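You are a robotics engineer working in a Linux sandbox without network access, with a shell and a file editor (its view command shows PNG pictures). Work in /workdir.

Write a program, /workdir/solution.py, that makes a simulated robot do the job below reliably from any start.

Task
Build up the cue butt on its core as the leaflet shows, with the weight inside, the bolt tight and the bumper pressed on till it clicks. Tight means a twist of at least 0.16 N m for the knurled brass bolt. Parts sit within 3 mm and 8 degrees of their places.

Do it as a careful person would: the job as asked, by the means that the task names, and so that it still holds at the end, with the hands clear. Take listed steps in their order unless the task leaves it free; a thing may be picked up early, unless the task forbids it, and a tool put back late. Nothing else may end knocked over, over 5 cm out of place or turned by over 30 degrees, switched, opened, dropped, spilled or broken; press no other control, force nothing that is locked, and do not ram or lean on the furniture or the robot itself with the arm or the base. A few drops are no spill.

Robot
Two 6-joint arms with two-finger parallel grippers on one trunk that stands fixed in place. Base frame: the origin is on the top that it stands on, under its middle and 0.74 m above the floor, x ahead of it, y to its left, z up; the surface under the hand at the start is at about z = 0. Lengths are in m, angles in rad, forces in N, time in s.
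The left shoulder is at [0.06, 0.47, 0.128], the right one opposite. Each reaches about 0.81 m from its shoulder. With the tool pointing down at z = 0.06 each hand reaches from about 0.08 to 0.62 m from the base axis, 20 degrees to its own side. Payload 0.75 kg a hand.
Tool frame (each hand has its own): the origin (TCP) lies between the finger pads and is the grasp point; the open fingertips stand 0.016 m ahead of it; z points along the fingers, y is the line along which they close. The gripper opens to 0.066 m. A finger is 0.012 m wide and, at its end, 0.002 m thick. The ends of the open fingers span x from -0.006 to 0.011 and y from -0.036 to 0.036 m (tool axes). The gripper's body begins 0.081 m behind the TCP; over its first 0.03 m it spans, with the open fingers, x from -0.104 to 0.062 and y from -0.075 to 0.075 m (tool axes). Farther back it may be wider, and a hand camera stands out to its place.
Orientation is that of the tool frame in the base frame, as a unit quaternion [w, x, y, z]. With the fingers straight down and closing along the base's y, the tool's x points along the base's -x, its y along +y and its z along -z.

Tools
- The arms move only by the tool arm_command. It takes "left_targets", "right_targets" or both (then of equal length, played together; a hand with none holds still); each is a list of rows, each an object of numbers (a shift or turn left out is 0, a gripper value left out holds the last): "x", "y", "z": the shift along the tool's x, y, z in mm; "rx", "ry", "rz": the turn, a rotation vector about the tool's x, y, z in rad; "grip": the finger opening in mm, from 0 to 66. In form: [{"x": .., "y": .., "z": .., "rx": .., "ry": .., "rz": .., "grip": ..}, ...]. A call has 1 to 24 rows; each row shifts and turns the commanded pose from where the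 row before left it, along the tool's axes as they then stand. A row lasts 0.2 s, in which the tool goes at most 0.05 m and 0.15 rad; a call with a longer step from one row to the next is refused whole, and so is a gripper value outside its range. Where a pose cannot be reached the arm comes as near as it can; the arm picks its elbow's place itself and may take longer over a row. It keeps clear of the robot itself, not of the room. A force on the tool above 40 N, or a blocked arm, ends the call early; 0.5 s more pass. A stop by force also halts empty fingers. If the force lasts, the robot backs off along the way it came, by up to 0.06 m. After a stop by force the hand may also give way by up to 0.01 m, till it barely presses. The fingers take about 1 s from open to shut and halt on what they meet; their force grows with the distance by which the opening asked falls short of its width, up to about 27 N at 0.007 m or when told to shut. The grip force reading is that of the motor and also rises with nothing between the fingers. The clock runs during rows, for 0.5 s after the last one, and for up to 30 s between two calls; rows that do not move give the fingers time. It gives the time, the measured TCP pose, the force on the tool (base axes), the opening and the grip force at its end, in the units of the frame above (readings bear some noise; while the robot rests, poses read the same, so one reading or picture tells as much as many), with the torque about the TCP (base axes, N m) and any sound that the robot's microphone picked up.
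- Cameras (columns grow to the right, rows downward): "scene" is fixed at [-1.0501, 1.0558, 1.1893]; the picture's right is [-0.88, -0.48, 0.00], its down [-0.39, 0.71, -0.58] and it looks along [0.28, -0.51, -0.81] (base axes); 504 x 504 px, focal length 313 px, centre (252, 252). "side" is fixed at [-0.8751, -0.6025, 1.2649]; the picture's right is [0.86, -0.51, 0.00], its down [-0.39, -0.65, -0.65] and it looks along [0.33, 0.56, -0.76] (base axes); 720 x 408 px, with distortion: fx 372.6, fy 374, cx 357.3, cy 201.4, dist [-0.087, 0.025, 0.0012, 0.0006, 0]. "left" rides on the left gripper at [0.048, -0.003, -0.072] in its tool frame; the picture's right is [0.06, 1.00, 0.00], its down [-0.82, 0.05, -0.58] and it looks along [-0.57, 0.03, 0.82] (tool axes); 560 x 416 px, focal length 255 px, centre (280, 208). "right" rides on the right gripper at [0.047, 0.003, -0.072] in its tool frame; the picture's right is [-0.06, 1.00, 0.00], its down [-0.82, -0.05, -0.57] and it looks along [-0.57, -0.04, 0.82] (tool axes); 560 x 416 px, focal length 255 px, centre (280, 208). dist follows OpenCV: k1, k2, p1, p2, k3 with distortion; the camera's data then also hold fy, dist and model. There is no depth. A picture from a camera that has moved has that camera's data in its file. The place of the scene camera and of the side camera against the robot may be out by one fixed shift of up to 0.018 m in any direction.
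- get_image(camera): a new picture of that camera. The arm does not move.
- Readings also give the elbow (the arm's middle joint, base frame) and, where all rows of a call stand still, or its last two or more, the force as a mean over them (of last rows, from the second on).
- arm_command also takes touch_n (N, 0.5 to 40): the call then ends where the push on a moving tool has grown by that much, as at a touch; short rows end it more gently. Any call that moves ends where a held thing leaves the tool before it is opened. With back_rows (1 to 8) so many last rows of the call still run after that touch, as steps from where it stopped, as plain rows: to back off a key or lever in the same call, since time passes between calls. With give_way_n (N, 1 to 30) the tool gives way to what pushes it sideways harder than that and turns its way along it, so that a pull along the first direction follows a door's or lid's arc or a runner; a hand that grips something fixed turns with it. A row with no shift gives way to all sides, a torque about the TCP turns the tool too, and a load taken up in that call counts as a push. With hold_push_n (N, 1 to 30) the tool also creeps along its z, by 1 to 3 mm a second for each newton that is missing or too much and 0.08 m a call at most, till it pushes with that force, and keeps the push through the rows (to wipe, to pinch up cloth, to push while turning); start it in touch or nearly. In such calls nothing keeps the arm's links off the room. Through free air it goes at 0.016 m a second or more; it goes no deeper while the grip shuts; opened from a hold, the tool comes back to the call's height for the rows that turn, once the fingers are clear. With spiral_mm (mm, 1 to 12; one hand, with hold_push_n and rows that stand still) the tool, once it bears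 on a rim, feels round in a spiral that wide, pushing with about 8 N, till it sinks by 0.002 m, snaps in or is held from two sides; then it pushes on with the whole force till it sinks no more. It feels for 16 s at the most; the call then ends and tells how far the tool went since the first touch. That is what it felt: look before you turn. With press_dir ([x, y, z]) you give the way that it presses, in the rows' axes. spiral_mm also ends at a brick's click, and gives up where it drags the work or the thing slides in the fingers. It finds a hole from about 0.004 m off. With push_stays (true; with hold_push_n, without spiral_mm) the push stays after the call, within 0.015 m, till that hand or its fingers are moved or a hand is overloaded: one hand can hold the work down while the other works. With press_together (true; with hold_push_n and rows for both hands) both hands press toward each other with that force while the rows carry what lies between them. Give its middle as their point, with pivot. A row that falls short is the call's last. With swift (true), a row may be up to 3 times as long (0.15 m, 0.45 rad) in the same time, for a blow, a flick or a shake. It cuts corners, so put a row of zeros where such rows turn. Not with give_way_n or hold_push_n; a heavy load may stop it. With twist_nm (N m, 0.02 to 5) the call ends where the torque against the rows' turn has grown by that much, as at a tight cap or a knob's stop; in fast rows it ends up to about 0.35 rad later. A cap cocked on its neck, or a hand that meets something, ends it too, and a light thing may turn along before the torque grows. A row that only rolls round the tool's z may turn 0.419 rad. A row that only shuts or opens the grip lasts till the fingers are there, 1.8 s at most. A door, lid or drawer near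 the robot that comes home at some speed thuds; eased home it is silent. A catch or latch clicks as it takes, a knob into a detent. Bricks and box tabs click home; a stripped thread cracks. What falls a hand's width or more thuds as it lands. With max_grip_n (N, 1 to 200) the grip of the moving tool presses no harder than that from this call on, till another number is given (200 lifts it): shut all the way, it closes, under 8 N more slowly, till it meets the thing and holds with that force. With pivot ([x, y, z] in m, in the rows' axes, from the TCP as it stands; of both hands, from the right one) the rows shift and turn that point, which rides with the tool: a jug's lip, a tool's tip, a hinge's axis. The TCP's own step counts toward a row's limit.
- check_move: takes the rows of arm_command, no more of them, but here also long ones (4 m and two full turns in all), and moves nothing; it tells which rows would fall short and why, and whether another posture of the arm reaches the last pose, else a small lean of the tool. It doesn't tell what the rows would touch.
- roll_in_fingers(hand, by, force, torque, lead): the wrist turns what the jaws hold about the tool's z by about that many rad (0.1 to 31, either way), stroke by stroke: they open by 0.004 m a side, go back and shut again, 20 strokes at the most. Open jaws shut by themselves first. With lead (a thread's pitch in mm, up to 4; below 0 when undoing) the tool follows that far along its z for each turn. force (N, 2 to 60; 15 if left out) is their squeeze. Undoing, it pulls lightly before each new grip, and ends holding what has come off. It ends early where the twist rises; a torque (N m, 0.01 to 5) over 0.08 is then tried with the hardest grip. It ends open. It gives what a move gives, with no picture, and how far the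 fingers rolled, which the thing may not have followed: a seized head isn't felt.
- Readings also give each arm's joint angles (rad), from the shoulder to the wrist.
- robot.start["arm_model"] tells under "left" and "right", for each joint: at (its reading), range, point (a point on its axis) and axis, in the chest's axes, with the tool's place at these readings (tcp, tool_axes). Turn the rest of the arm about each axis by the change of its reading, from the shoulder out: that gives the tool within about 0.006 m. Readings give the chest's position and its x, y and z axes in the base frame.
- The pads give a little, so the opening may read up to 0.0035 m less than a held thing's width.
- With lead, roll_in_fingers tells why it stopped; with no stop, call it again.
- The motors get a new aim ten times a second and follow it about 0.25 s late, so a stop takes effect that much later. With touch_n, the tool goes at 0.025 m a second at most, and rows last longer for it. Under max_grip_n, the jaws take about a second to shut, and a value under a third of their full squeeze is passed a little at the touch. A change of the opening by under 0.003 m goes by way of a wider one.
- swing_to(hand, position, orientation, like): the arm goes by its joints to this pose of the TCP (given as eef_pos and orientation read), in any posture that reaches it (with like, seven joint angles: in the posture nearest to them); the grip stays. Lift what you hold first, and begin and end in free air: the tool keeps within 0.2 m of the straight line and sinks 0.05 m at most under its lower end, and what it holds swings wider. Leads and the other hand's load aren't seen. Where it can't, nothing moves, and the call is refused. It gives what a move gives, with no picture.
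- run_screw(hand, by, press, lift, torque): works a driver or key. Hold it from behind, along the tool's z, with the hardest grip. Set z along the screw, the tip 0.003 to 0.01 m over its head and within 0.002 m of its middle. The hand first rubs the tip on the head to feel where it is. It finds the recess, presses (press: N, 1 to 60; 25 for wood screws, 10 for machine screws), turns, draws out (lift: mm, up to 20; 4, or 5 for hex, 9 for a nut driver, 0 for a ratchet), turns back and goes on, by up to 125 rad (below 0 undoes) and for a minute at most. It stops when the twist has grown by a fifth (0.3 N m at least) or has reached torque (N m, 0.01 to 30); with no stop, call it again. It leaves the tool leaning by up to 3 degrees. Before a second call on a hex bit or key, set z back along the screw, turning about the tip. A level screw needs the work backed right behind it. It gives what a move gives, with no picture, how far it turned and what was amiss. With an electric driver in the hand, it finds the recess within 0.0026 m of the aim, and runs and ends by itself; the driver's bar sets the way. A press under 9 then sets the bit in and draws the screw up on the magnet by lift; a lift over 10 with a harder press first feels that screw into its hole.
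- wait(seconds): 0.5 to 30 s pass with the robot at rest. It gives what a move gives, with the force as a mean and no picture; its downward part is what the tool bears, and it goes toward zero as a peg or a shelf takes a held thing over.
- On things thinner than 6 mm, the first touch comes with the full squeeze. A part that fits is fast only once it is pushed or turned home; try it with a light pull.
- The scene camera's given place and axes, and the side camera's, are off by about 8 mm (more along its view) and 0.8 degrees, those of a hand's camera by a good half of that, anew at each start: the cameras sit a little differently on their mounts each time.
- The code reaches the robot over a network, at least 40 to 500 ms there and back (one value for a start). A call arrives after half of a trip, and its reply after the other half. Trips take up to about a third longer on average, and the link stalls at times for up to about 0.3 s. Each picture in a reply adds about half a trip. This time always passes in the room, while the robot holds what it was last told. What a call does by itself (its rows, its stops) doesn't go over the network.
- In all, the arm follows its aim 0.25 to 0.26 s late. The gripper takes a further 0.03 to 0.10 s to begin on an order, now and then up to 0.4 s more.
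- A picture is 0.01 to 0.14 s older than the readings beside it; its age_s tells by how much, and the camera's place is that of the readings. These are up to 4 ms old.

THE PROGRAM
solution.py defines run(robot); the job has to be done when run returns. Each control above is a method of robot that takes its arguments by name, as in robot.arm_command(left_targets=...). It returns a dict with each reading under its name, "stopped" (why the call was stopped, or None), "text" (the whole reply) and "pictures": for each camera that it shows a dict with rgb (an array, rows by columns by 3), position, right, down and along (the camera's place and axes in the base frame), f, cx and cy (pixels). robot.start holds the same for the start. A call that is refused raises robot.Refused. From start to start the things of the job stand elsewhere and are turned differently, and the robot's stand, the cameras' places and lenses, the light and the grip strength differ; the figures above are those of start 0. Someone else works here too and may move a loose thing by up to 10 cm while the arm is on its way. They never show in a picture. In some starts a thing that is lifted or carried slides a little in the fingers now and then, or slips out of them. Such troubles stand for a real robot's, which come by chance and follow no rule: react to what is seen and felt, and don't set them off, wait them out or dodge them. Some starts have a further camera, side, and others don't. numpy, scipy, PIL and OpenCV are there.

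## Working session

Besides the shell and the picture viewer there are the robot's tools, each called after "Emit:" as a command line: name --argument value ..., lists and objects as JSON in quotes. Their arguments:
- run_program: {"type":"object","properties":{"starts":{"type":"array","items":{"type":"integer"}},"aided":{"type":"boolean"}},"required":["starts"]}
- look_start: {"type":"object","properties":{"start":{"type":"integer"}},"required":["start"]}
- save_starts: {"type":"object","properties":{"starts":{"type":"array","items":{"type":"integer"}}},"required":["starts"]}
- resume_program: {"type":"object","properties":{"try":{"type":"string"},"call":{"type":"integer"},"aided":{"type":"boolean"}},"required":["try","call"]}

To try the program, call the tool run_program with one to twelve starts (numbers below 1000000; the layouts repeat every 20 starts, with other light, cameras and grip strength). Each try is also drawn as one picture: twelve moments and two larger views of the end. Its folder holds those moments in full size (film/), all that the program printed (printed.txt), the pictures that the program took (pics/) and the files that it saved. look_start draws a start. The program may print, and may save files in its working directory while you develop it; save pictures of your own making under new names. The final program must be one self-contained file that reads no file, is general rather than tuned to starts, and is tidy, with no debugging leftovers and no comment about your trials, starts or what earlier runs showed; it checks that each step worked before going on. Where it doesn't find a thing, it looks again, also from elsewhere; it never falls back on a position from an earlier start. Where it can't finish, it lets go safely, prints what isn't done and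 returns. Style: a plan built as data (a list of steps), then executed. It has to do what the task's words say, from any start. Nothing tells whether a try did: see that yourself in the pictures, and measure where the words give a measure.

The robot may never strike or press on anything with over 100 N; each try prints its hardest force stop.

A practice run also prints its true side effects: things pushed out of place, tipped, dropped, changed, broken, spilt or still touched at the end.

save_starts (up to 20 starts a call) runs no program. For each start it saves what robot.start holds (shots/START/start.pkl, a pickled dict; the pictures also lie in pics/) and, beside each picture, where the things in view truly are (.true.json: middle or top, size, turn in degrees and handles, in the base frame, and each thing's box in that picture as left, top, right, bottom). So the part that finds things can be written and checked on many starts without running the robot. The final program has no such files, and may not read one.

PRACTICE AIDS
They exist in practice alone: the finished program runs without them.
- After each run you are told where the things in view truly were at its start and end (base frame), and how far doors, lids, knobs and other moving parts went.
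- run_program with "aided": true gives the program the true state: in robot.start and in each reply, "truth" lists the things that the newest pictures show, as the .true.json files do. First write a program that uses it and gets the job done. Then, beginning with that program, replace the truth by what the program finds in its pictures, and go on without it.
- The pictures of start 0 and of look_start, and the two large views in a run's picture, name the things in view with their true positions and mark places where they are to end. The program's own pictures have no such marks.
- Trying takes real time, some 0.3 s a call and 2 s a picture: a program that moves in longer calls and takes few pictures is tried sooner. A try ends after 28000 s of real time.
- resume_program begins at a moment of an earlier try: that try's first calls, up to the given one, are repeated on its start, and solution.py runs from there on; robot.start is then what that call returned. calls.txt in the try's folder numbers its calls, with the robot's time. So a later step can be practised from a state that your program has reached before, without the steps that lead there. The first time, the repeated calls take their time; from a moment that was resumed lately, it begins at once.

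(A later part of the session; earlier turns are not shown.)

```bash
cd /workdir; cat src/70_scene.py src/80_search.py
```

```text
# ---------------------------------------------------------------------------- room and clearance

LEAFLET_HALF_DEPTH, LEAFLET_HALF_WIDTH, LEAFLET_HEIGHT = 0.0965, 0.21, 0.265
LEAFLET_FACE = unit(np.array([LEAFLET_HEIGHT, LEAFLET_HALF_DEPTH]))
MAST_POLE = np.array([[0.0, 0.0, 0.09], [-0.17, 0.0, 0.59]])
MAST_FOOT = turned((51, 0, 58), (42, 58, 120))
ARM_BASE = turned((120, 0, 12), (72, 12, 85), (62, 85, 230))
PEDESTAL = turned((12.5, 0, 8), (7.5, 8, 11))
# What stands fast on the board: the rings' pedestals and two sockets.
BOARD_STANDS = [(x, y, PEDESTAL) for x, y, _ in RING_MIDDLES]
BOARD_STANDS += [(-0.05, -0.24, turned((10, 0, 12), rims=[(6, 12)])), (0.07, -0.13, turned((10, 0, 12), rims=[(5, 12)]))]
PARKED, CRUISE = np.array([0.28, 0.47, 0.315]), 0.21
# The hand's body as boxes in the tool's frame, each from its lowest to its highest corner.
HAND_BOXES = MM * np.array(
    [
        [[-36, -75, -115], [36, 75, -75]],
        [[-35, -35, -220], [35, 35, -115]],
        [[-106, -25, -135], [-36, 25, -81]],
        [[36, -25, -105], [64, 25, -68]],
    ]
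)
# A finger's section: z, least and greatest x, thickness.
FINGER = MM * np.array([[-75, -33, 28, 40], [-9, -11.5, 13, 12.5], [16, -3, 8, 2]])


def box_points(low, high, spacing):
    counts = np.ceil((high - low) / spacing).astype(int)
    cells = np.indices(counts + 1).reshape(3, -1).T
    return low + (high - low) * cells[np.any((cells == 0) | (cells == counts), axis=1)] / counts


BODY_POINTS = np.vstack([box_points(low, high, 25 * MM) for low, high in HAND_BOXES])


def finger_points(width):
    points = []
    for z in MM * np.array([16, 10, 3, -5, -15, -28, -42, -58]):
        low, high, thickness = (np.interp(z, FINGER[:, 0], FINGER[:, k]) for k in (1, 2, 3))
        xs = np.linspace(low, high, 3)
        points += [(x, side * (width / 2 + y), z) for x in xs for y in (0, thickness) for side in (1, -1)]
    return np.array(points)


def joint_rows(a, b):
    """Joint angles, one set a row, for going evenly from one posture to another."""
    count = int(max(np.abs(b - a).max() / 0.13, length((b - a)[:3]) / 0.085)) + 1
    return np.linspace(a, b, count + 1)[1:]


class Scene:
    """What is known of the bench, and how far a hand is from all that."""

    def __init__(self, arms):
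        self.arms = arms
        self.board = self.leaflet = None  # their frames
        self.things, self.fixtures = [], []

    def furnish(self, board, leaflet):
        self.board, self.leaflet = board, leaflet
        self.fixtures = [Thing("mast", Place(np.zeros(3)), MAST_FOOT)]
        self.fixtures += [Thing("base", Place(arm.shoulder * [1, 1, 0]), ARM_BASE) for arm in self.arms]
        self.fixtures += [Thing("stand", Place(apply(board, np.array([x, y, BOARD_TOP]))), s) for x, y, s in BOARD_STANDS]

    def find(self, kind):
        return [thing for thing in self.things if thing.kind == kind]

    def others(self, thing):
        return [other for other in self.things if other is not thing]

    @property
    def holder(self):
        return self.find("holder")[0]

    def board_distance(self, points):
        return outside(np.abs((points - self.board[:3, 3]) @ self.board[:3, :2]) - BOARD_HALF)

    def ground(self, points):
        """The height of the table, the board, a ring's pedestal or the holder's foot under these points."""
        on_pedestal = length((points[..., None, :] - apply(self.board, RING_MIDDLES))[..., :2]).min(axis=-1) < 13 * MM
        height = np.where(on_pedestal, PEDESTAL_TOP, BOARD_TOP * (self.board_distance(points) < 0))
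        for holder in self.find("holder"):
            radius, _, top = holder.shape.drums[0]
            height = np.where(length((points - holder.place.foot)[..., :2]) < radius, holder.place.foot[2] + top, height)
        return height

    def leaflet_distance(self, points):
        x, y, z = np.moveaxis(np.abs((points - self.leaflet[:3, 3]) @ self.leaflet[:3, :3]), -1, 0)
        face = (x - LEAFLET_HALF_DEPTH) * LEAFLET_FACE[0] + z * LEAFLET_FACE[1]
        return outside(np.stack([np.maximum(face, z - LEAFLET_HEIGHT), y - LEAFLET_HALF_WIDTH], axis=-1))

    def distance(self, points, skip=(), ground=True):
        """How far each point is from the nearest obstacle; good up to some centimetres."""
        nearest = distance_to_segment(points, *MAST_POLE) - 24 * MM
        if self.leaflet is None:
            return np.minimum(nearest, points[..., 2] - LEAFLET_HEIGHT)
        beyond = np.stack([points[..., 2] - BOARD_TOP, self.board_distance(points)], axis=-1)
        floor = np.minimum(points[..., 2], outside(beyond))
        nearest = np.minimum(nearest, np.minimum(self.leaflet_distance(points) - 2 * MM, np.where(ground, floor, np.inf)))
        for thing in self.things + self.fixtures:
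            reach = np.hypot(thing.shape.radius, thing.shape.height / 2) + 0.04
            near = np.all(np.abs(points - thing.middle) < reach, axis=-1)
            if thing not in skip and near.any():
                nearest[near] = np.minimum(nearest[near], thing.distance(points[near]))
        return nearest

    def clearance(self, arm, q, width=None, load=None, skip=(), low=False):
        """The least room about the arm at each of these joint angles.

        The hand's body needs more room than the fingers do, and counts as that much nearer.  In low
        work the fingers may come right down to the ground.
        """
        elbow, wrist, tool = arm.links(q)
        pose = tool @ arm.slack
        fingers = finger_points(arm.width if width is None else width)
        if load is not None:
            fingers = np.vstack([fingers, load.skin()])
        forearm = elbow[:, None] + np.linspace(0, 1.1, 9)[:, None] * (wrist - elbow)[:, None]
        points = np.concatenate([apply(pose, np.vstack([fingers, BODY_POINTS])), forearm], axis=1)
        girth = np.repeat([0, 4 * MM, 42 * MM], [len(fingers), len(BODY_POINTS), 9])
        nearest = (self.distance(points, skip, (girth > 0) | (not low)) - girth).min(axis=1)
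        for holder in self.find("holder"):
            core = apply(inverse(pose), holder.place.point(holder.shape.height - 15 * MM * np.arange(5)[:, None]))
            palm = outside(np.maximum(HAND_BOXES[:, 0] - core[..., None, :], core[..., None, :] - HAND_BOXES[:, 1]))
            nearest = np.minimum(nearest, palm.min(axis=(1, 2)) - 8 * MM)
        return nearest

    def route(self, arm, goal):
        """Joint angles, one set a row, along a free way to the goal."""
        ends = np.array([arm.joints, goal])
        end_room, end_points = self.clearance(arm, ends, load=arm.load), arm.pose_at(ends)[:, :3, 3]

        def risk(a, b):
            """A cost for passing close to things on a leg; infinite where the arm may touch them."""
            q = np.linspace(a, b, 2 * len(joint_rows(a, b)) + 2)
            gone = length(arm.pose_at(q)[:, None, :3, 3] - end_points)
            least = np.minimum((end_room - 2.5 * MM + 0.05 * gone).min(axis=1), 7 * MM)
            wanted = np.minimum((end_room - 2 * MM + 0.15 * gone).min(axis=1), 25 * MM)
            room = self.clearance(arm, q, load=arm.load)
            return 200 * np.maximum(wanted - room, 0).max() if np.all(room >= least) else np.inf

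        def exits(q):
            """Places higher up, straight or else to a side, each with the risk of getting there."""
            yield q, 0
            for height in (0.04, 0.09, 0.15, 0.22, 0.28):
                options = []
                for aside in [0 * X, *(0.045 * heading(np.arange(6) * np.pi / 3))]:
                    higher = arm.shifted_joints(q, height * Z + aside)
                    options.append((higher, risk(q, higher) + 5 * length(aside)))
                    if options[0][1] < 0.2:
                        break
                yield min(options, key=lambda option: option[1])

        def effort(way):
            """Its length; a long way should also pass high over the bench, where things may have been moved."""
            cruise = min(0.04 + length((end_points[1] - end_points[0])[:2]), CRUISE)
            too_low = np.maximum(cruise - arm.pose_at(np.array(way[1:-1]))[:, 2, 3], 0)
            return length(np.diff(way, axis=0)[:, :5]).sum() + 20 * too_low.sum()

        high = [np.r_[q[0], -0.15, 1.35, 0, 1.8, q[5]] for q in ends]
        ways = []
        for (first, out), (last, back) in product(exits(ends[0]), exits(goal)):
            for via in ([], high[:1], high[1:], high):
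                way = [ends[0], first, *via, last, goal]
                ways.append((out + back + effort(way), way))
        best, best_way = np.inf, None
        for cost, way in sorted(ways, key=lambda entry: entry[0]):
            for a, b in pairwise(way[1:-1]):
                cost += risk(a, b) if cost < best else 0
            if cost < best:
                best, best_way = cost, way
        if best_way is None:
            raise Setback(f"no free way for the {arm.side} arm")
        return np.vstack([joint_rows(a, b) for a, b in pairwise(best_way) if np.any(a != b)] or [goal])

    def travel(self, arm, pose, **options):
        """Bring a hand to a pose, with the other one out of the way."""
        for other in self.arms:
            if other is not arm:
                self.park(other)
        arm.follow(self.route(arm, arm.joints_for(pose)), **options)

    def park(self, arm):
        pose = frame(downward(0), PARKED * [1, arm.sign, 1])
        if length((arm.pose - pose)[:3, 3]) > 0.03:
            arm.follow(self.route(arm, arm.joints_for(pose)))


# ------------------------------------------------------------------------------- finding things

CELL = 3 * MM
BENCH = np.stack(np.mgrid[-0.15:0.66:CELL, -0.51:0.51:CELL, 0:1], axis=-1)[:, :, 0]  # the table, as a grid
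PAPER, GREEN = np.array([-0.08, -0.18]), np.array([-0.33, -0.03])  # redness and yellowness
# Brightness, redness, yellowness and mottling of each kind of thing, and how widely they vary.
LOOKS = {
    "black ring": ((-0.8, -0.05, -0.13, 0.05), (0.35, 0.05, 0.08, 0.08)),
    "checked ring": ((-0.35, -0.02, -0.04, 0.5), (0.3, 0.05, 0.09, 0.25)),
    "red ring": ((-0.35, 0.6, -0.12, 0.03), (0.3, 0.22, 0.08, 0.08)),
    "blue ring": ((-0.2, -0.38, -0.53, 0.03), (0.25, 0.12, 0.1, 0.08)),
    "sleeve": ((-0.42, 0.33, 0.25, 0.03), (0.33, 0.1, 0.15, 0.08)),
    "cap": ((0.2, -0.07, -0.17, 0.02), (0.22, 0.03, 0.04, 0.08)),
    "weight": ((-0.25, 0.02, -0.04, 0.06), (0.3, 0.06, 0.08, 0.1)),
    "bolt": ((-0.25, 0.03, 0.16, 0.05), (0.35, 0.06, 0.13, 0.1)),
    "bumper": ((-1.2, -0.02, -0.1, 0.03), (0.3, 0.06, 0.08, 0.08)),
}


def attitudes():
    """Directions that a loose thing's axis may have, upright first."""
    axes = []
    for tilt in np.linspace(0, np.pi, 9):
        count = max(1, round(24 * np.sin(tilt)))
        axes += list(np.cos(tilt) * Z + np.sin(tilt) * heading(2 * np.pi * np.arange(count) / count))
    return axes


def likeness(view, chroma, tolerance):
    return np.exp(-0.5 * (length(view.tones(view.rgb)[..., 1:] - chroma) / tolerance) ** 2).astype(np.float32)


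def find_leaflet(views):
    """The leaflet's frame: the one that has paper just inside its front face and none just outside."""
    papers = [cv2.GaussianBlur((2 * likeness(view, PAPER, 0.06) - 1) * view.clear, (0, 0), 2) for view in views]
    best, span = np.array([0.52, 0.0, 0.0]), np.array([0.2, 0.3, 0.5])
    for band in (0.03, 0.012, 0.005):
        rises, sides = np.linspace(0.1, 0.9, 6), np.linspace(-0.19, 0.19, 12)
        inside = [(band / 0.28, y) for y in sides] + [(k, s * (LEAFLET_HALF_WIDTH - band)) for k in rises for s in (1, -1)]
        outside = [(k, s * (LEAFLET_HALF_WIDTH + band)) for k in rises for s in (1, -1)]
        points = [(LEAFLET_HALF_DEPTH * (k - 1), y, LEAFLET_HEIGHT * k) for k, y in inside + outside]
        points += [(-LEAFLET_HALF_DEPTH - band, y, 0) for y in sides]
        tried = best + span * np.mgrid[-1:1:17j, -1:1:17j, -1:1:13j].reshape(3, -1).T
        points = apply(level_frame(*tried.T), np.array(points))
        paper = sum(sample(paper, view.project(points)) for paper, view in zip(papers, views))
        score = paper[:, : len(inside)].sum(axis=1) - paper[:, len(inside) :].sum(axis=1)
        best, span = tried[score.argmax()], span * 0.22
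    if np.maximum(paper[score.argmax(), : len(inside)], 0).sum() < 8:
        raise Setback("the leaflet was not seen")
    return level_frame(*best)


def bare_ground(scene, view, things):
    """For each pixel: 1 if it should show the table, 2 the board, 3 the holder's foot, 0 something else that is known."""
    ground = np.ones(view.clear.shape, np.uint8)
    corners = np.array([[-1, -1, 0], [1, -1, 0], [1, 1, 0], [-1, 1, 0]])
    bottom = corners * [*BOARD_HALF, 0]
    view.fill(ground, apply(scene.board, np.vstack([bottom, bottom + BOARD_TOP * Z])), 0, 2)
    view.fill(ground, apply(scene.board, corners * [*(BOARD_HALF - 3 * MM), 0] + BOARD_TOP * Z), 2)
    view.fill(ground, apply(scene.board, BOARD_LABEL), 0, 1)
    ridge = np.array([[0, s * LEAFLET_HALF_WIDTH, LEAFLET_HEIGHT] for s in (1, -1)])
    view.fill(ground, apply(scene.leaflet, np.vstack([corners * [LEAFLET_HALF_DEPTH, LEAFLET_HALF_WIDTH, 0], ridge])), 0, 3)
    view.fill(ground, np.vstack([end + 0.027 * corners for end in MAST_POLE]), 0)
    for thing in sorted([*things, *scene.fixtures], key=lambda thing: thing.kind != "holder"):
        for k, (radius, *heights) in enumerate(thing.shape.drums):
            view.fill(ground, np.vstack([thing.place.point(h) + radius * thing.spokes(24) for h in heights]), 0, 2)
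            if thing.kind == "holder" and k == 0:
                view.fill(ground, thing.place.point(heights[1]) + (radius - 5 * MM) * thing.spokes(24), 3)
    return ground * (view.clear > 0)


def oddness(view, ground):
    """How unlike the ground round it each pixel of the ground is, and whether there is such plain ground."""
    tones = view.tones(cv2.GaussianBlur(view.rgb, (0, 0), 0.7)).astype(np.float32) * np.float32([0.25, 1, 1])
    odd, plain = np.zeros(ground.shape, np.float32), np.zeros(ground.shape, np.float32)
    for label, chroma in ((1, [0.13, 0.09]), (2, [0, 0]), (3, GREEN)):
        region = np.float32(ground == label)
        weights = region * (length(tones[..., 1:] - chroma) < 0.13)
        for _ in range(2):
            total = cv2.blur(weights, (45, 45))
            unlike = length(tones - cv2.blur(tones * weights[..., None], (45, 45)) / (total[..., None] + 1e-6))
            weights = np.float32(region * (unlike < 0.07))
        odd += region * np.minimum(unlike, 0.25)
        plain += region * (total > 0.3 * cv2.blur(region, (45, 45)))
    return odd, plain


def from_above(views, maps, weights, height):
    """A weighted mean, over the views, of maps of their pixels, on the bench's grid at some height."""
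    total = count = 0
    for view, values, weight in zip(views, maps, weights):
        pixels = view.project(BENCH + height * Z)
        weight = sample(weight, pixels) * np.minimum(0.3 / length(BENCH - view.eye), 1.3) ** 4
        total, count = total + weight * sample(values, pixels), count + weight
    return np.float32(total / (count + 0.1))


def find_holder(scene, views, shape=None):
    """Find the holder by its green foot, then measure it."""
    usable = [np.float32(bare_ground(scene, view, []) > 0) for view in views]
    green = from_above(views, [likeness(view, GREEN, 0.1) for view in views], usable, 0.02)
    green = cv2.GaussianBlur(green, (0, 0), 0.03 / CELL)
    if green.max() > 0.15:
        spot = BENCH[np.unravel_index(green.argmax(), green.shape)]
        views = best_views(views, spot, [], 5)
        _, holder = max(match(scene, Thing("holder", Place(spot), shape), [Z], views), key=lambda found: found[0])
        holder = fit(holder, views, STANDING)
        if max(agreement(holder, view)[0] for view in views) > 0.4:
            return holder
    raise Setback("the holder was not seen")


def without_streaks(strength):
    """A map less whatever runs on in a line for longer than any part does: edges and long shadows."""
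    widened, streaks = cv2.dilate(strength, np.ones((3, 3))), 0
    for end in np.round(14 * heading(np.arange(20) * np.pi / 20)[:, :2]).astype(int):
        line = cv2.line(np.zeros((29, 29), np.uint8), (14 - end).tolist(), (14 + end).tolist(), 1)
        streaks = np.maximum(streaks, cv2.morphologyEx(widened, cv2.MORPH_OPEN, line))
    return strength - streaks


def odd_spots(scene, views):
    """Places where something unknown seems to be, plainest first."""
    maps, usable = zip(*(oddness(view, bare_ground(scene, view, scene.things)) for view in views))
    maps = [np.log(cv2.GaussianBlur(odd, (0, 0), 1) / 0.05 + 0.3) for odd in maps]
    heights = np.array([7, 18, 29, 40]) * MM
    layers = [from_above(views, maps, usable, height) for height in heights]
    layers = np.array([without_streaks(cv2.GaussianBlur(layer, (0, 0), 0.8)) for layer in layers])
    strength, spots = layers.max(axis=0), []
    while strength.max() > 0.15 and len(spots) < 40:
        cell = np.unravel_index(strength.argmax(), strength.shape)
        spots.append(BENCH[cell] + Z * heights[layers[:, cell[0], cell[1]].argmax()])
        strength[length(BENCH - BENCH[cell]) < 0.024] = 0
    return spots


def best_views(views, point, blockers, count=3):
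    """The nearest few views that show a point and what is close about it."""
    about_it = point + 0.014 * np.array([X, -X, Y, -Y, Z, 0 * Z])
    shown = [(visible(about_it, view, blockers).mean(), view) for view in views]
    shown.sort(key=lambda entry: length(point - entry[1].eye) / (entry[0] + 0.01) ** 2)
    return [view for share, view in shown[:count] if share > 0.45]


def match(scene, thing, axes, views, within=0.024):
    """For each direction of its axis: the best place for a thing near where it is, and a rough score."""
    grid = level_grid(within, within / 10)
    for axis in axes:
        model = thing.pointed(axis)
        skin = model.skin(16)
        lowest = skin[skin[:, 2] < skin[:, 2].min() + 0.5 * MM].mean(axis=0)
        shifts = grid + Z * (scene.ground(lowest + grid) - lowest[2])[:, None]
        scores = edge_scores(model, views, shifts, within / 10)
        yield scores.max(), model.shifted(shifts[scores.argmax()])


def colour_misfit(thing, view, blockers=()):
    """How many times its usual spread a thing's colour is off, in this view."""
    tones = view.tones(sample(view.rgb, view.project(coat(thing, view, blockers))))
    if len(tones) < 6:
        return 1.5
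    usual, spread = LOOKS[thing.kind]
    return length((np.r_[np.median(tones, axis=0), np.median(np.abs(np.diff(tones[:, 0])))] - usual) / spread)


def merit(thing, views, blockers=()):
    """How sure it is that the thing is there: from 0.25 up it is likely, 0.6 is as good as it gets."""
    shares, counts = np.array([agreement(thing, view, blockers) for view in views]).T
    misfits = np.array([colour_misfit(thing, view, blockers) for view in views])
    return np.average(shares - 0.1 * np.clip(misfits - 1.5, 0, 6), weights=counts + 1e-6)


def right_way_round(cup, views):
    """A cup, turned end over end if its end faces tell so: its bottom is evenly shaded, its mouth is not."""
    votes = 0
    for view in views:
        facing = dot(unit(view.eye - cup.middle), cup.place.axis)
        face = cup.place.point(cup.shape.height * (facing > 0)) + MM * np.array([3, 7, 11])[:, None, None] * cup.spokes(24)
        if view.shows(face).all():
            shading = np.ptp(np.percentile(view.tones(sample(view.rgb, view.project(face)))[..., 0], [4, 96]))
            note("cup", facing, shading)  #dbg
            votes += facing * np.clip(0.35 - shading, -0.15, 0.15)
    return cup if votes >= 0 else cup.pointed(-cup.place.axis)


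def identify(scene, spot, kinds, views, within=0.024):
    """The thing of one of these kinds that best explains what the views show near a spot, and its merit."""
    best, blockers = (-np.inf, -np.inf, None), scene.things
    for kind in kinds:
        thing = Thing(kind, Place(spot - Z * SHAPES[kind].height / 2))
        axes = [axis for axis in attitudes() if axis[2] > -0.01 or kind == "bolt"]
        upright, *others = match(scene, thing, axes, views, within)
        for _, guess in [upright, *sorted(others, key=lambda found: -found[0])[:5]]:
            level = abs(guess.place.axis[2]) > 0.99
            guess = fit(guess, views, STANDING if level else TUMBLED, blockers)
            worth = merit(guess, views, blockers)
            size = sum(agreement(guess, view, blockers)[1] for view in views)
            best = max(best, ((worth - 0.15 + 0.05 * level) * np.sqrt(size), worth, guess), key=lambda entry: entry[0])
    return best[2], best[1]
```

```bash
cd /workdir; cat src/85_grasp.py src/88_scout.py
```

```text
# ------------------------------------------------------------------------------ choosing a grasp

PAD, TIP = 2.5 * MM, 16 * MM  # x of the pads' middle and z of the fingertips
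TURNS = np.arange(24) * np.pi / 12
LEANS = DEG * np.array([0, -10, 10, -20, 20, -30, 30, -40, 40, -52, 52, -62, 62, -75, 75, -90, 90])
LEANS = np.r_[LEANS, np.pi - LEANS[:11]]
HOVER = 55 * MM
# How high above its foot each kind of thing is gripped, and how far past that the fingertips reach.
GRIPS = {
    "black ring": (2.5 * MM, 5.5 * MM),
    "checked ring": (4 * MM, 6 * MM),
    "red ring": (2.5 * MM, 5.5 * MM),
    "sleeve": (36 * MM, 12 * MM),
    "cap": (13 * MM, 9 * MM),
    "weight": (32 * MM, 8 * MM),
    "bolt": (20.5 * MM, 5.5 * MM),
    "bumper": (11 * MM, 8 * MM),
}


@dataclass(frozen=True, eq=False)
class Grasp:
    """A way to have a thing in a hand at some place, and how easy that is: the more the better."""

    ease: float
    arm: Arm = None
    pose: np.ndarray = None
    opening: float = None
    way: np.ndarray = None  # the direction in which the hand comes in


NO_GRASP = Grasp(-np.inf)


def easiest(grasps):
    return max(grasps, key=lambda grasp: grasp.ease, default=NO_GRASP)


def in_fingers(thing, lean):
    """The thing in the frame of a hand that holds it with this lean against its axis."""
    height, past = GRIPS[thing.kind]
    axis = downward(0, lean)[2]
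    return thing.at(Place(np.array([PAD, 0, TIP - past]) - height * axis, axis))


def hand_poses(held, place):
    """Poses that bring a held thing to a place, one for each turn about its axis."""
    own = frame(axes_along(held.place.axis), held.place.foot)
    return frame(axes_along(place.axis) @ about(2, TURNS), place.foot) @ inverse(own)


def aligned(pose, held, place):
    """The pose nearest to this one that brings a held thing to a place."""
    axis = pose[:3, :3] @ held.place.axis
    axes = rotation(unit(np.cross(axis, place.axis)) * angle_between(axis, place.axis)) @ pose[:3, :3]
    return frame(axes, place.foot - axes @ held.place.foot)


def ease_of(scene, arm, runs, width, skip):
    """How easily the arm goes through each run of poses; minus infinity where it cannot."""
    q = arm.joints_for(runs)
    room = arm.room(q).min(axis=1)
    ease = np.minimum(room, 0.25) * 4 + 3 * np.minimum(np.nan_to_num(q[..., 1]).min(axis=1) + 0.2, 0)
    able = (room > 0.03) & (np.ptp(q, axis=1).max(axis=1) < 1)
    clear = np.zeros(len(runs))
    if able.any():
        clear[able] = scene.clearance(arm, q[able].reshape(-1, 6), width, None, skip, True).reshape(able.sum(), -1).min(axis=1)
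    return np.where(clear > 0.3 * MM, ease + 1.5 * np.log(np.clip(clear / (12 * MM), 0.01, 1)), -np.inf)


def depth_lost(scene, poses, width):
    """How far each pose has to be drawn back to keep the fingertips off the ground."""
    tips = apply(poses, np.vstack([finger_points(width)[:24], finger_points(width + 12 * MM)[:12]]))
    return np.maximum(scene.ground(tips) + 0.5 * MM - tips[..., 2], 0).max(axis=-1) / np.maximum(-poses[..., 2, 2], 0.01)


def grasp_on_bench(scene, arm, thing, lean):
    """The easiest way to take a thing up from where it is, or to put it down there, with this lean."""
    width, past = 2 * thing.shape.radius, GRIPS[thing.kind][1]
    poses = hand_poses(in_fingers(thing, lean), thing.place)
    lost = depth_lost(scene, poses, width)
    poses, lost = backed(poses, lost)[lost < past], lost[lost < past]
    steep = unit(poses[:, :3, 1] * poses[:, 2:3, 1] - Z)  # as nearly straight down as the fingers allow
    grasps = []
    for ways, gap, cost in ((poses[:, :3, 2], 7 * MM, 0), (poses[:, :3, 2], 3.5 * MM, 1), (steep, 4 * MM, 1.2)):
        runs = np.stack([shifted(poses, shift) for shift in (0, -0.4 * HOVER * ways, -HOVER * ways, 0.03 * Z)], axis=1)
        ease = ease_of(scene, arm, runs, width + 2 * gap, [thing]) - cost - 2 * (lost / past) ** 2
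        grasps += [Grasp(value, arm, pose, width + 2 * gap, way) for value, pose, way in zip(ease, poses, ways)]
    return easiest(grasps)


def grasp_at_core(scene, arm, held, depth):
    """The easiest way to bring a held thing over the top of the work and this far down."""
    holder = scene.holder
    poses = hand_poses(held, holder.place.raised(holder.shape.height))
    runs = np.stack([shifted(poses, rise * Z) for rise in (-depth, -depth / 2, 0, 0.03)], axis=1)
    opening = 2 * held.shape.radius + 10 * MM
    return easiest(Grasp(ease, arm, pose, opening) for ease, pose in zip(ease_of(scene, arm, runs, opening, [holder]), poses))


def lean_cost(lean):
    return 1.2 * abs(lean)


def direct_grasp(scene, thing, depth):
    """The easiest grasp of a thing with which the same hand can then bring it to the core."""
    grasps = []
    for arm in scene.arms:
        for lean in LEANS:
            grasp = grasp_on_bench(scene, arm, thing, lean)
            if grasp.ease > -np.inf:
                onward = grasp_at_core(scene, arm, in_fingers(thing, lean), depth)
                grasps.append(replace(grasp, ease=grasp.ease + onward.ease - lean_cost(lean)))
    return easiest(grasps)


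def free_spots(scene, skip=()):
    """A few places on the table, apart from each other and from everything else."""
    cells = BENCH[::6, ::6].reshape(-1, 3)
    cells = cells[(cells[:, 0] > 0.05) & (cells[:, 0] < 0.42) & (np.abs(cells[:, 1]) < 0.41)]
    round_them = cells[:, None] + 0.04 * Z + np.array([0, 0.04, 0.08])[:, None, None, None] * heading(TURNS[::3])
    room = np.minimum(scene.distance(round_them, skip, False), 0.03).mean(axis=(0, 2))
    room *= (scene.distance(cells + 0.02 * Z, skip, False) > 0.035) & (np.abs(scene.board_distance(cells)) > 0.035)
    spots = []
    while room.max() > 0 and len(spots) < 8:
        spots.append(cells[room.argmax()])
        room[length(cells - spots[-1]) < 0.09] = 0
    return [spot + Z * scene.ground(spot) for spot in spots]


def resting(thing, spot, axis):
    """The thing just over a spot on the ground."""
    thing = thing.at(Place(spot, axis))
    return thing.shifted((spot - thing.middle) * [1, 1, 0] + Z * (spot[2] + 1 * MM - thing.skin(16)[:, 2].min()))


def relay(scene, thing, depth):
    """For a thing that cannot go straight to the core: a grasp, and where to put it down for a better one.

    That is upright if it can be, else on its side, else still upside down but with more room about it.
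    """
    picks = [(lean, grasp_on_bench(scene, arm, thing, lean)) for arm in scene.arms for lean in LEANS]
    picks = [(lean, grasp) for lean, grasp in picks if grasp.ease > -np.inf]
    for axes in ([Z], heading(TURNS[::2]), [-Z]):
        options = []
        for there in (resting(thing, spot, axis) for spot in free_spots(scene, [thing]) for axis in axes):
            ways = [(grasp.ease + grasp_on_bench(scene, grasp.arm, there, lean).ease, grasp) for lean, grasp in picks]
            options.append((*max(ways, key=lambda way: way[0], default=(-np.inf, None)), there))
        for ease, grasp, there in sorted(options, key=lambda option: -option[0])[:8]:
            if ease > -np.inf and (there.place.tilt > 3 or direct_grasp(scene, there, depth).ease > -np.inf):
                return grasp, there
    raise Setback(f"the {thing.kind} cannot be reached where it is")


def grasp_to_put_down(scene, arm, there):
    """The easiest way to bring the load to a place on the bench."""
    poses = hand_poses(arm.load, there.place)
    poses = shifted(poses, Z * (depth_lost(scene, poses, arm.width) * -poses[:, 2, 2])[:, None])
    runs = np.stack([poses, backed(poses, HOVER), shifted(poses, 0.03 * Z)], axis=1)
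    opening = 2 * there.shape.radius + 10 * MM
    return easiest(Grasp(ease, arm, pose, opening) for ease, pose in zip(ease_of(scene, arm, runs, opening, []), poses))


# -------------------------------------------------------------------------------- looking about

# Where a hand looks from to survey the bench: x, y to its own side, its yaw and its lean.
SURVEY = [
    (0.36, 0.42, 0, 0),
    (0.33, 0.20, 0, 0),
    (0.20, 0.18, 0, 0),
    (0.08, 0.18, 0, 0),
    (-0.03, 0.20, -90, 0),
    (0.22, 0.10, -90, 0),
    (0.30, 0.28, -90, 0),
    (0.36, 0.42, -90, 0),
    (0.30, 0.20, -150, 0),
    (0.25, 0.15, -40, -28),
    (0.25, 0.25, 30, 14),
]
SIGHT = about(1, -22 * DEG) @ Z  # a line of sight, in the tool's axes, that passes clear of the fingers


def vantages(scene, arm, point, distance, slant, earlier, skip):
    """Poses for a look at a point, rated by their ease, a clear line of sight, its slant and its novelty."""
    axes = downward(TURNS, DEG * np.array([[0], [-15], [15], [-30], [30], [-45], [45]])).reshape(-1, 3, 3)
    sights = axes @ SIGHT
    poses = frame(axes, point - distance * sights - axes @ arm.mount[:3, 3])
    poses = shifted(poses, sights * np.minimum(poses[:, 2, 3] - 0.095, 0)[:, None] / -sights[:, 2:])
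    rating = ease_of(scene, arm, poses[:, None], OPEN, ()) - 2 * np.abs(angle_between(sights, -Z) - slant)
    rating -= 0.6 * angle_between(axes[..., 2], -Z) + 0.4 * np.nan_to_num(np.abs(arm.joints_for(poses) - arm.joints).max(axis=1))
    lines = point - sights[:, None] * np.arange(0.03, distance, 0.015)[:, None]
    rating += 150 * np.minimum(scene.distance(lines, skip, False).min(axis=1), 0.02)
    for view in earlier:
        rating += 4 * np.minimum(angle_between(sights, point - view.eye), 35 * DEG)
    return [Grasp(value, arm, pose, OPEN) for value, pose in zip(rating, poses)]


def sightings(scene, view, pose):
    """Two poses close to this one from which the camera sees the top of the work past the load."""
    arm, holder = view.arm, scene.holder
    top = holder.place.point(holder.shape.height)
    points = np.vstack([top + 14 * MM * heading(TURNS[::2]), top - 15 * MM * Z + 18 * MM * heading(TURNS[::4])])
    shifts = MM * np.mgrid[-48:49:8, -48:49:8, 16:47:15].reshape(3, -1).T
    camera = pose @ arm.mount
    shown = sample(view.clear, view.project(points - shifts[:, None], camera)).mean(axis=1)
    rating = 8 * shown - 25 * length(shifts) + ease_of(scene, arm, shifted(pose, shifts)[:, None], arm.width, ())
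    sights = top - camera[:3, 3] - shifts
    pairs = rating + rating[:, None] + 12 * np.minimum(angle_between(sights, sights[:, None]), 16 * DEG)
    if pairs.max() == -np.inf:
        raise Setback("there is no place to look at the core from")
    return shifted(pose, shifts[list(np.unravel_index(pairs.argmax(), pairs.shape))])


class Scout:
    """Looks about with the hands' cameras and keeps the scene up to date."""

    def __init__(self, scene, parts):
        self.scene = scene
        self.wanted = list(parts)  # those that are not yet fitted
        self.last_seen = {}  # where things were that have since been lost
        self.surveys = 0

    @property
    def missing(self):
        return sorted({kind for kind in self.wanted if self.wanted.count(kind) > len(self.scene.find(kind))})

    def lose(self, thing):
        self.scene.things = self.scene.others(thing)
        self.last_seen[thing.kind] = thing.middle * [1, 1, 0]

    def survey(self):
        """Calibrate the arms and find what is on the bench; each further survey looks from other places."""
        scene, views = self.scene, []
        aside = 0.02 * min(self.surveys, 1) * heading(2.4 * self.surveys)
        self.surveys += 1
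        for arm in scene.arms:
            arm.anchor()
        for arm in scene.arms:
            for x, y, yaw, lean in SURVEY:
                pose = frame(downward(yaw * DEG * arm.sign, lean * DEG), aside + [x, y * arm.sign, PARKED[2]])
                if arm.room(arm.joints_for(pose)) > -0.1:
                    scene.travel(arm, pose, grip=OPEN)
                    views.append(arm.look())
            if not any(calibrate_mount(view) for view in views if view.arm is arm):
                raise Setback(f"the {arm.side} fingers were not made out")
        scene.furnish(calibrate(scene.arms, views), find_leaflet(views))
        scene.things = [find_holder(scene, views)]
        for ring in BOARD_RINGS:
            ring = ring.moved(scene.board)
            near = best_views(views, ring.middle, scene.things)
            if near and merit(fit(ring, near, STANDING, scene.things), near, scene.things) > 0.4:
                scene.things.append(ring)
        note("survey", scene.board[:2, 3] / MM, len(scene.things), truly(scene.holder))  #dbg
        self.take_stock(views, [])

    def look_at(self, point, distance=0.17, slant=25 * DEG, earlier=(), skip=()):
        options = [vantages(self.scene, arm, point, distance, slant, earlier, skip) for arm in self.scene.arms]
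        best = easiest(option for some in options for option in some if not option.arm.load)
        if best.ease == -np.inf:
            raise Setback("a place could not be looked at")
        self.scene.travel(best.arm, best.pose, grip=OPEN)
        return best.arm.look()

    def examine(self, guess):
        """Take two close looks at something, and add it to the scene if it proves to be a part."""
        scene, views = self.scene, []
        for _ in range(2):
            tag("examine", guess.kind)  #dbg
            views.append(self.look_at(guess.middle, earlier=views))
        thing, worth = identify(scene, guess.middle, sorted(set(self.wanted)), views, 0.012)
        note("examined", guess.kind, guess.middle / MM, thing.kind, worth, thing.place.tilt / DEG, truly(thing))  #dbg
        if worth > 0.4:
            scene.things.append(thing)

    def take_stock(self, views, dismissed):
        """Look into what the views show that might be a missing part, the likeliest first."""
        scene, doubtful = self.scene, []

        def unknown(point):
            return scene.distance(point[None], ground=False)[0] > 4 * MM and all(length(point - d) > 0.012 for d in dismissed)

        for spot in odd_spots(scene, views):
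            near = best_views(views, spot, scene.things, 4)
            if self.missing and near and unknown(spot):
                guess, worth = identify(scene, spot, self.missing, near)
                note("spot", spot / MM, guess.kind, worth)  #dbg
                if worth > 0.5 and unknown(guess.middle):
                    dismissed.append(guess.middle)
                    self.examine(guess)
                elif worth > 0.2:
                    doubtful.append((worth, guess))
        for _, guess in sorted(doubtful, key=lambda entry: -entry[0])[:4]:
            if guess.kind in self.missing and unknown(guess.middle):
                dismissed.append(guess.middle)
                self.examine(guess)

    def search(self, kind):
        """Look over the bench, outward from where a part was last seen, till it is found."""
        scene, views, dismissed = self.scene, [], []
        start = self.last_seen.get(kind, scene.board[:3, 3])
        looks = 2.0 * (scene.distance(BENCH + 0.01 * Z, ground=False) < 0.005)
        while kind in self.missing:
            if looks.min() >= 2 or len(views) > 35:
                raise Setback(f"the {kind} was not found")
            for _ in range(3):
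                point = BENCH[np.unravel_index((length(BENCH - start) + (looks >= 2)).argmin(), looks.shape)]
                looks += length(BENCH - point) < 0.04
                with suppress(Setback):
                    tag("search", kind)  #dbg
                    view = self.look_at(point + 0.01 * Z, 0.3, earlier=views[-1:])
                    shown = np.float32(bare_ground(scene, view, scene.things) > 0)
                    looks += sample(shown, view.project(BENCH + 0.01 * Z)) * (length(BENCH - view.eye) < 0.42)
                    views.append(view)
            if views:
                self.take_stock(views[-9:], dismissed)

    def search_for_holder(self, holder):
        """Look from high up for a holder that is no longer where it was."""
        views = []
        for _ in range(4):
            views.append(self.look_at(holder.place.foot, 0.42, earlier=views))
        self.scene.things.append(find_holder(self.scene, views, holder.shape))
```

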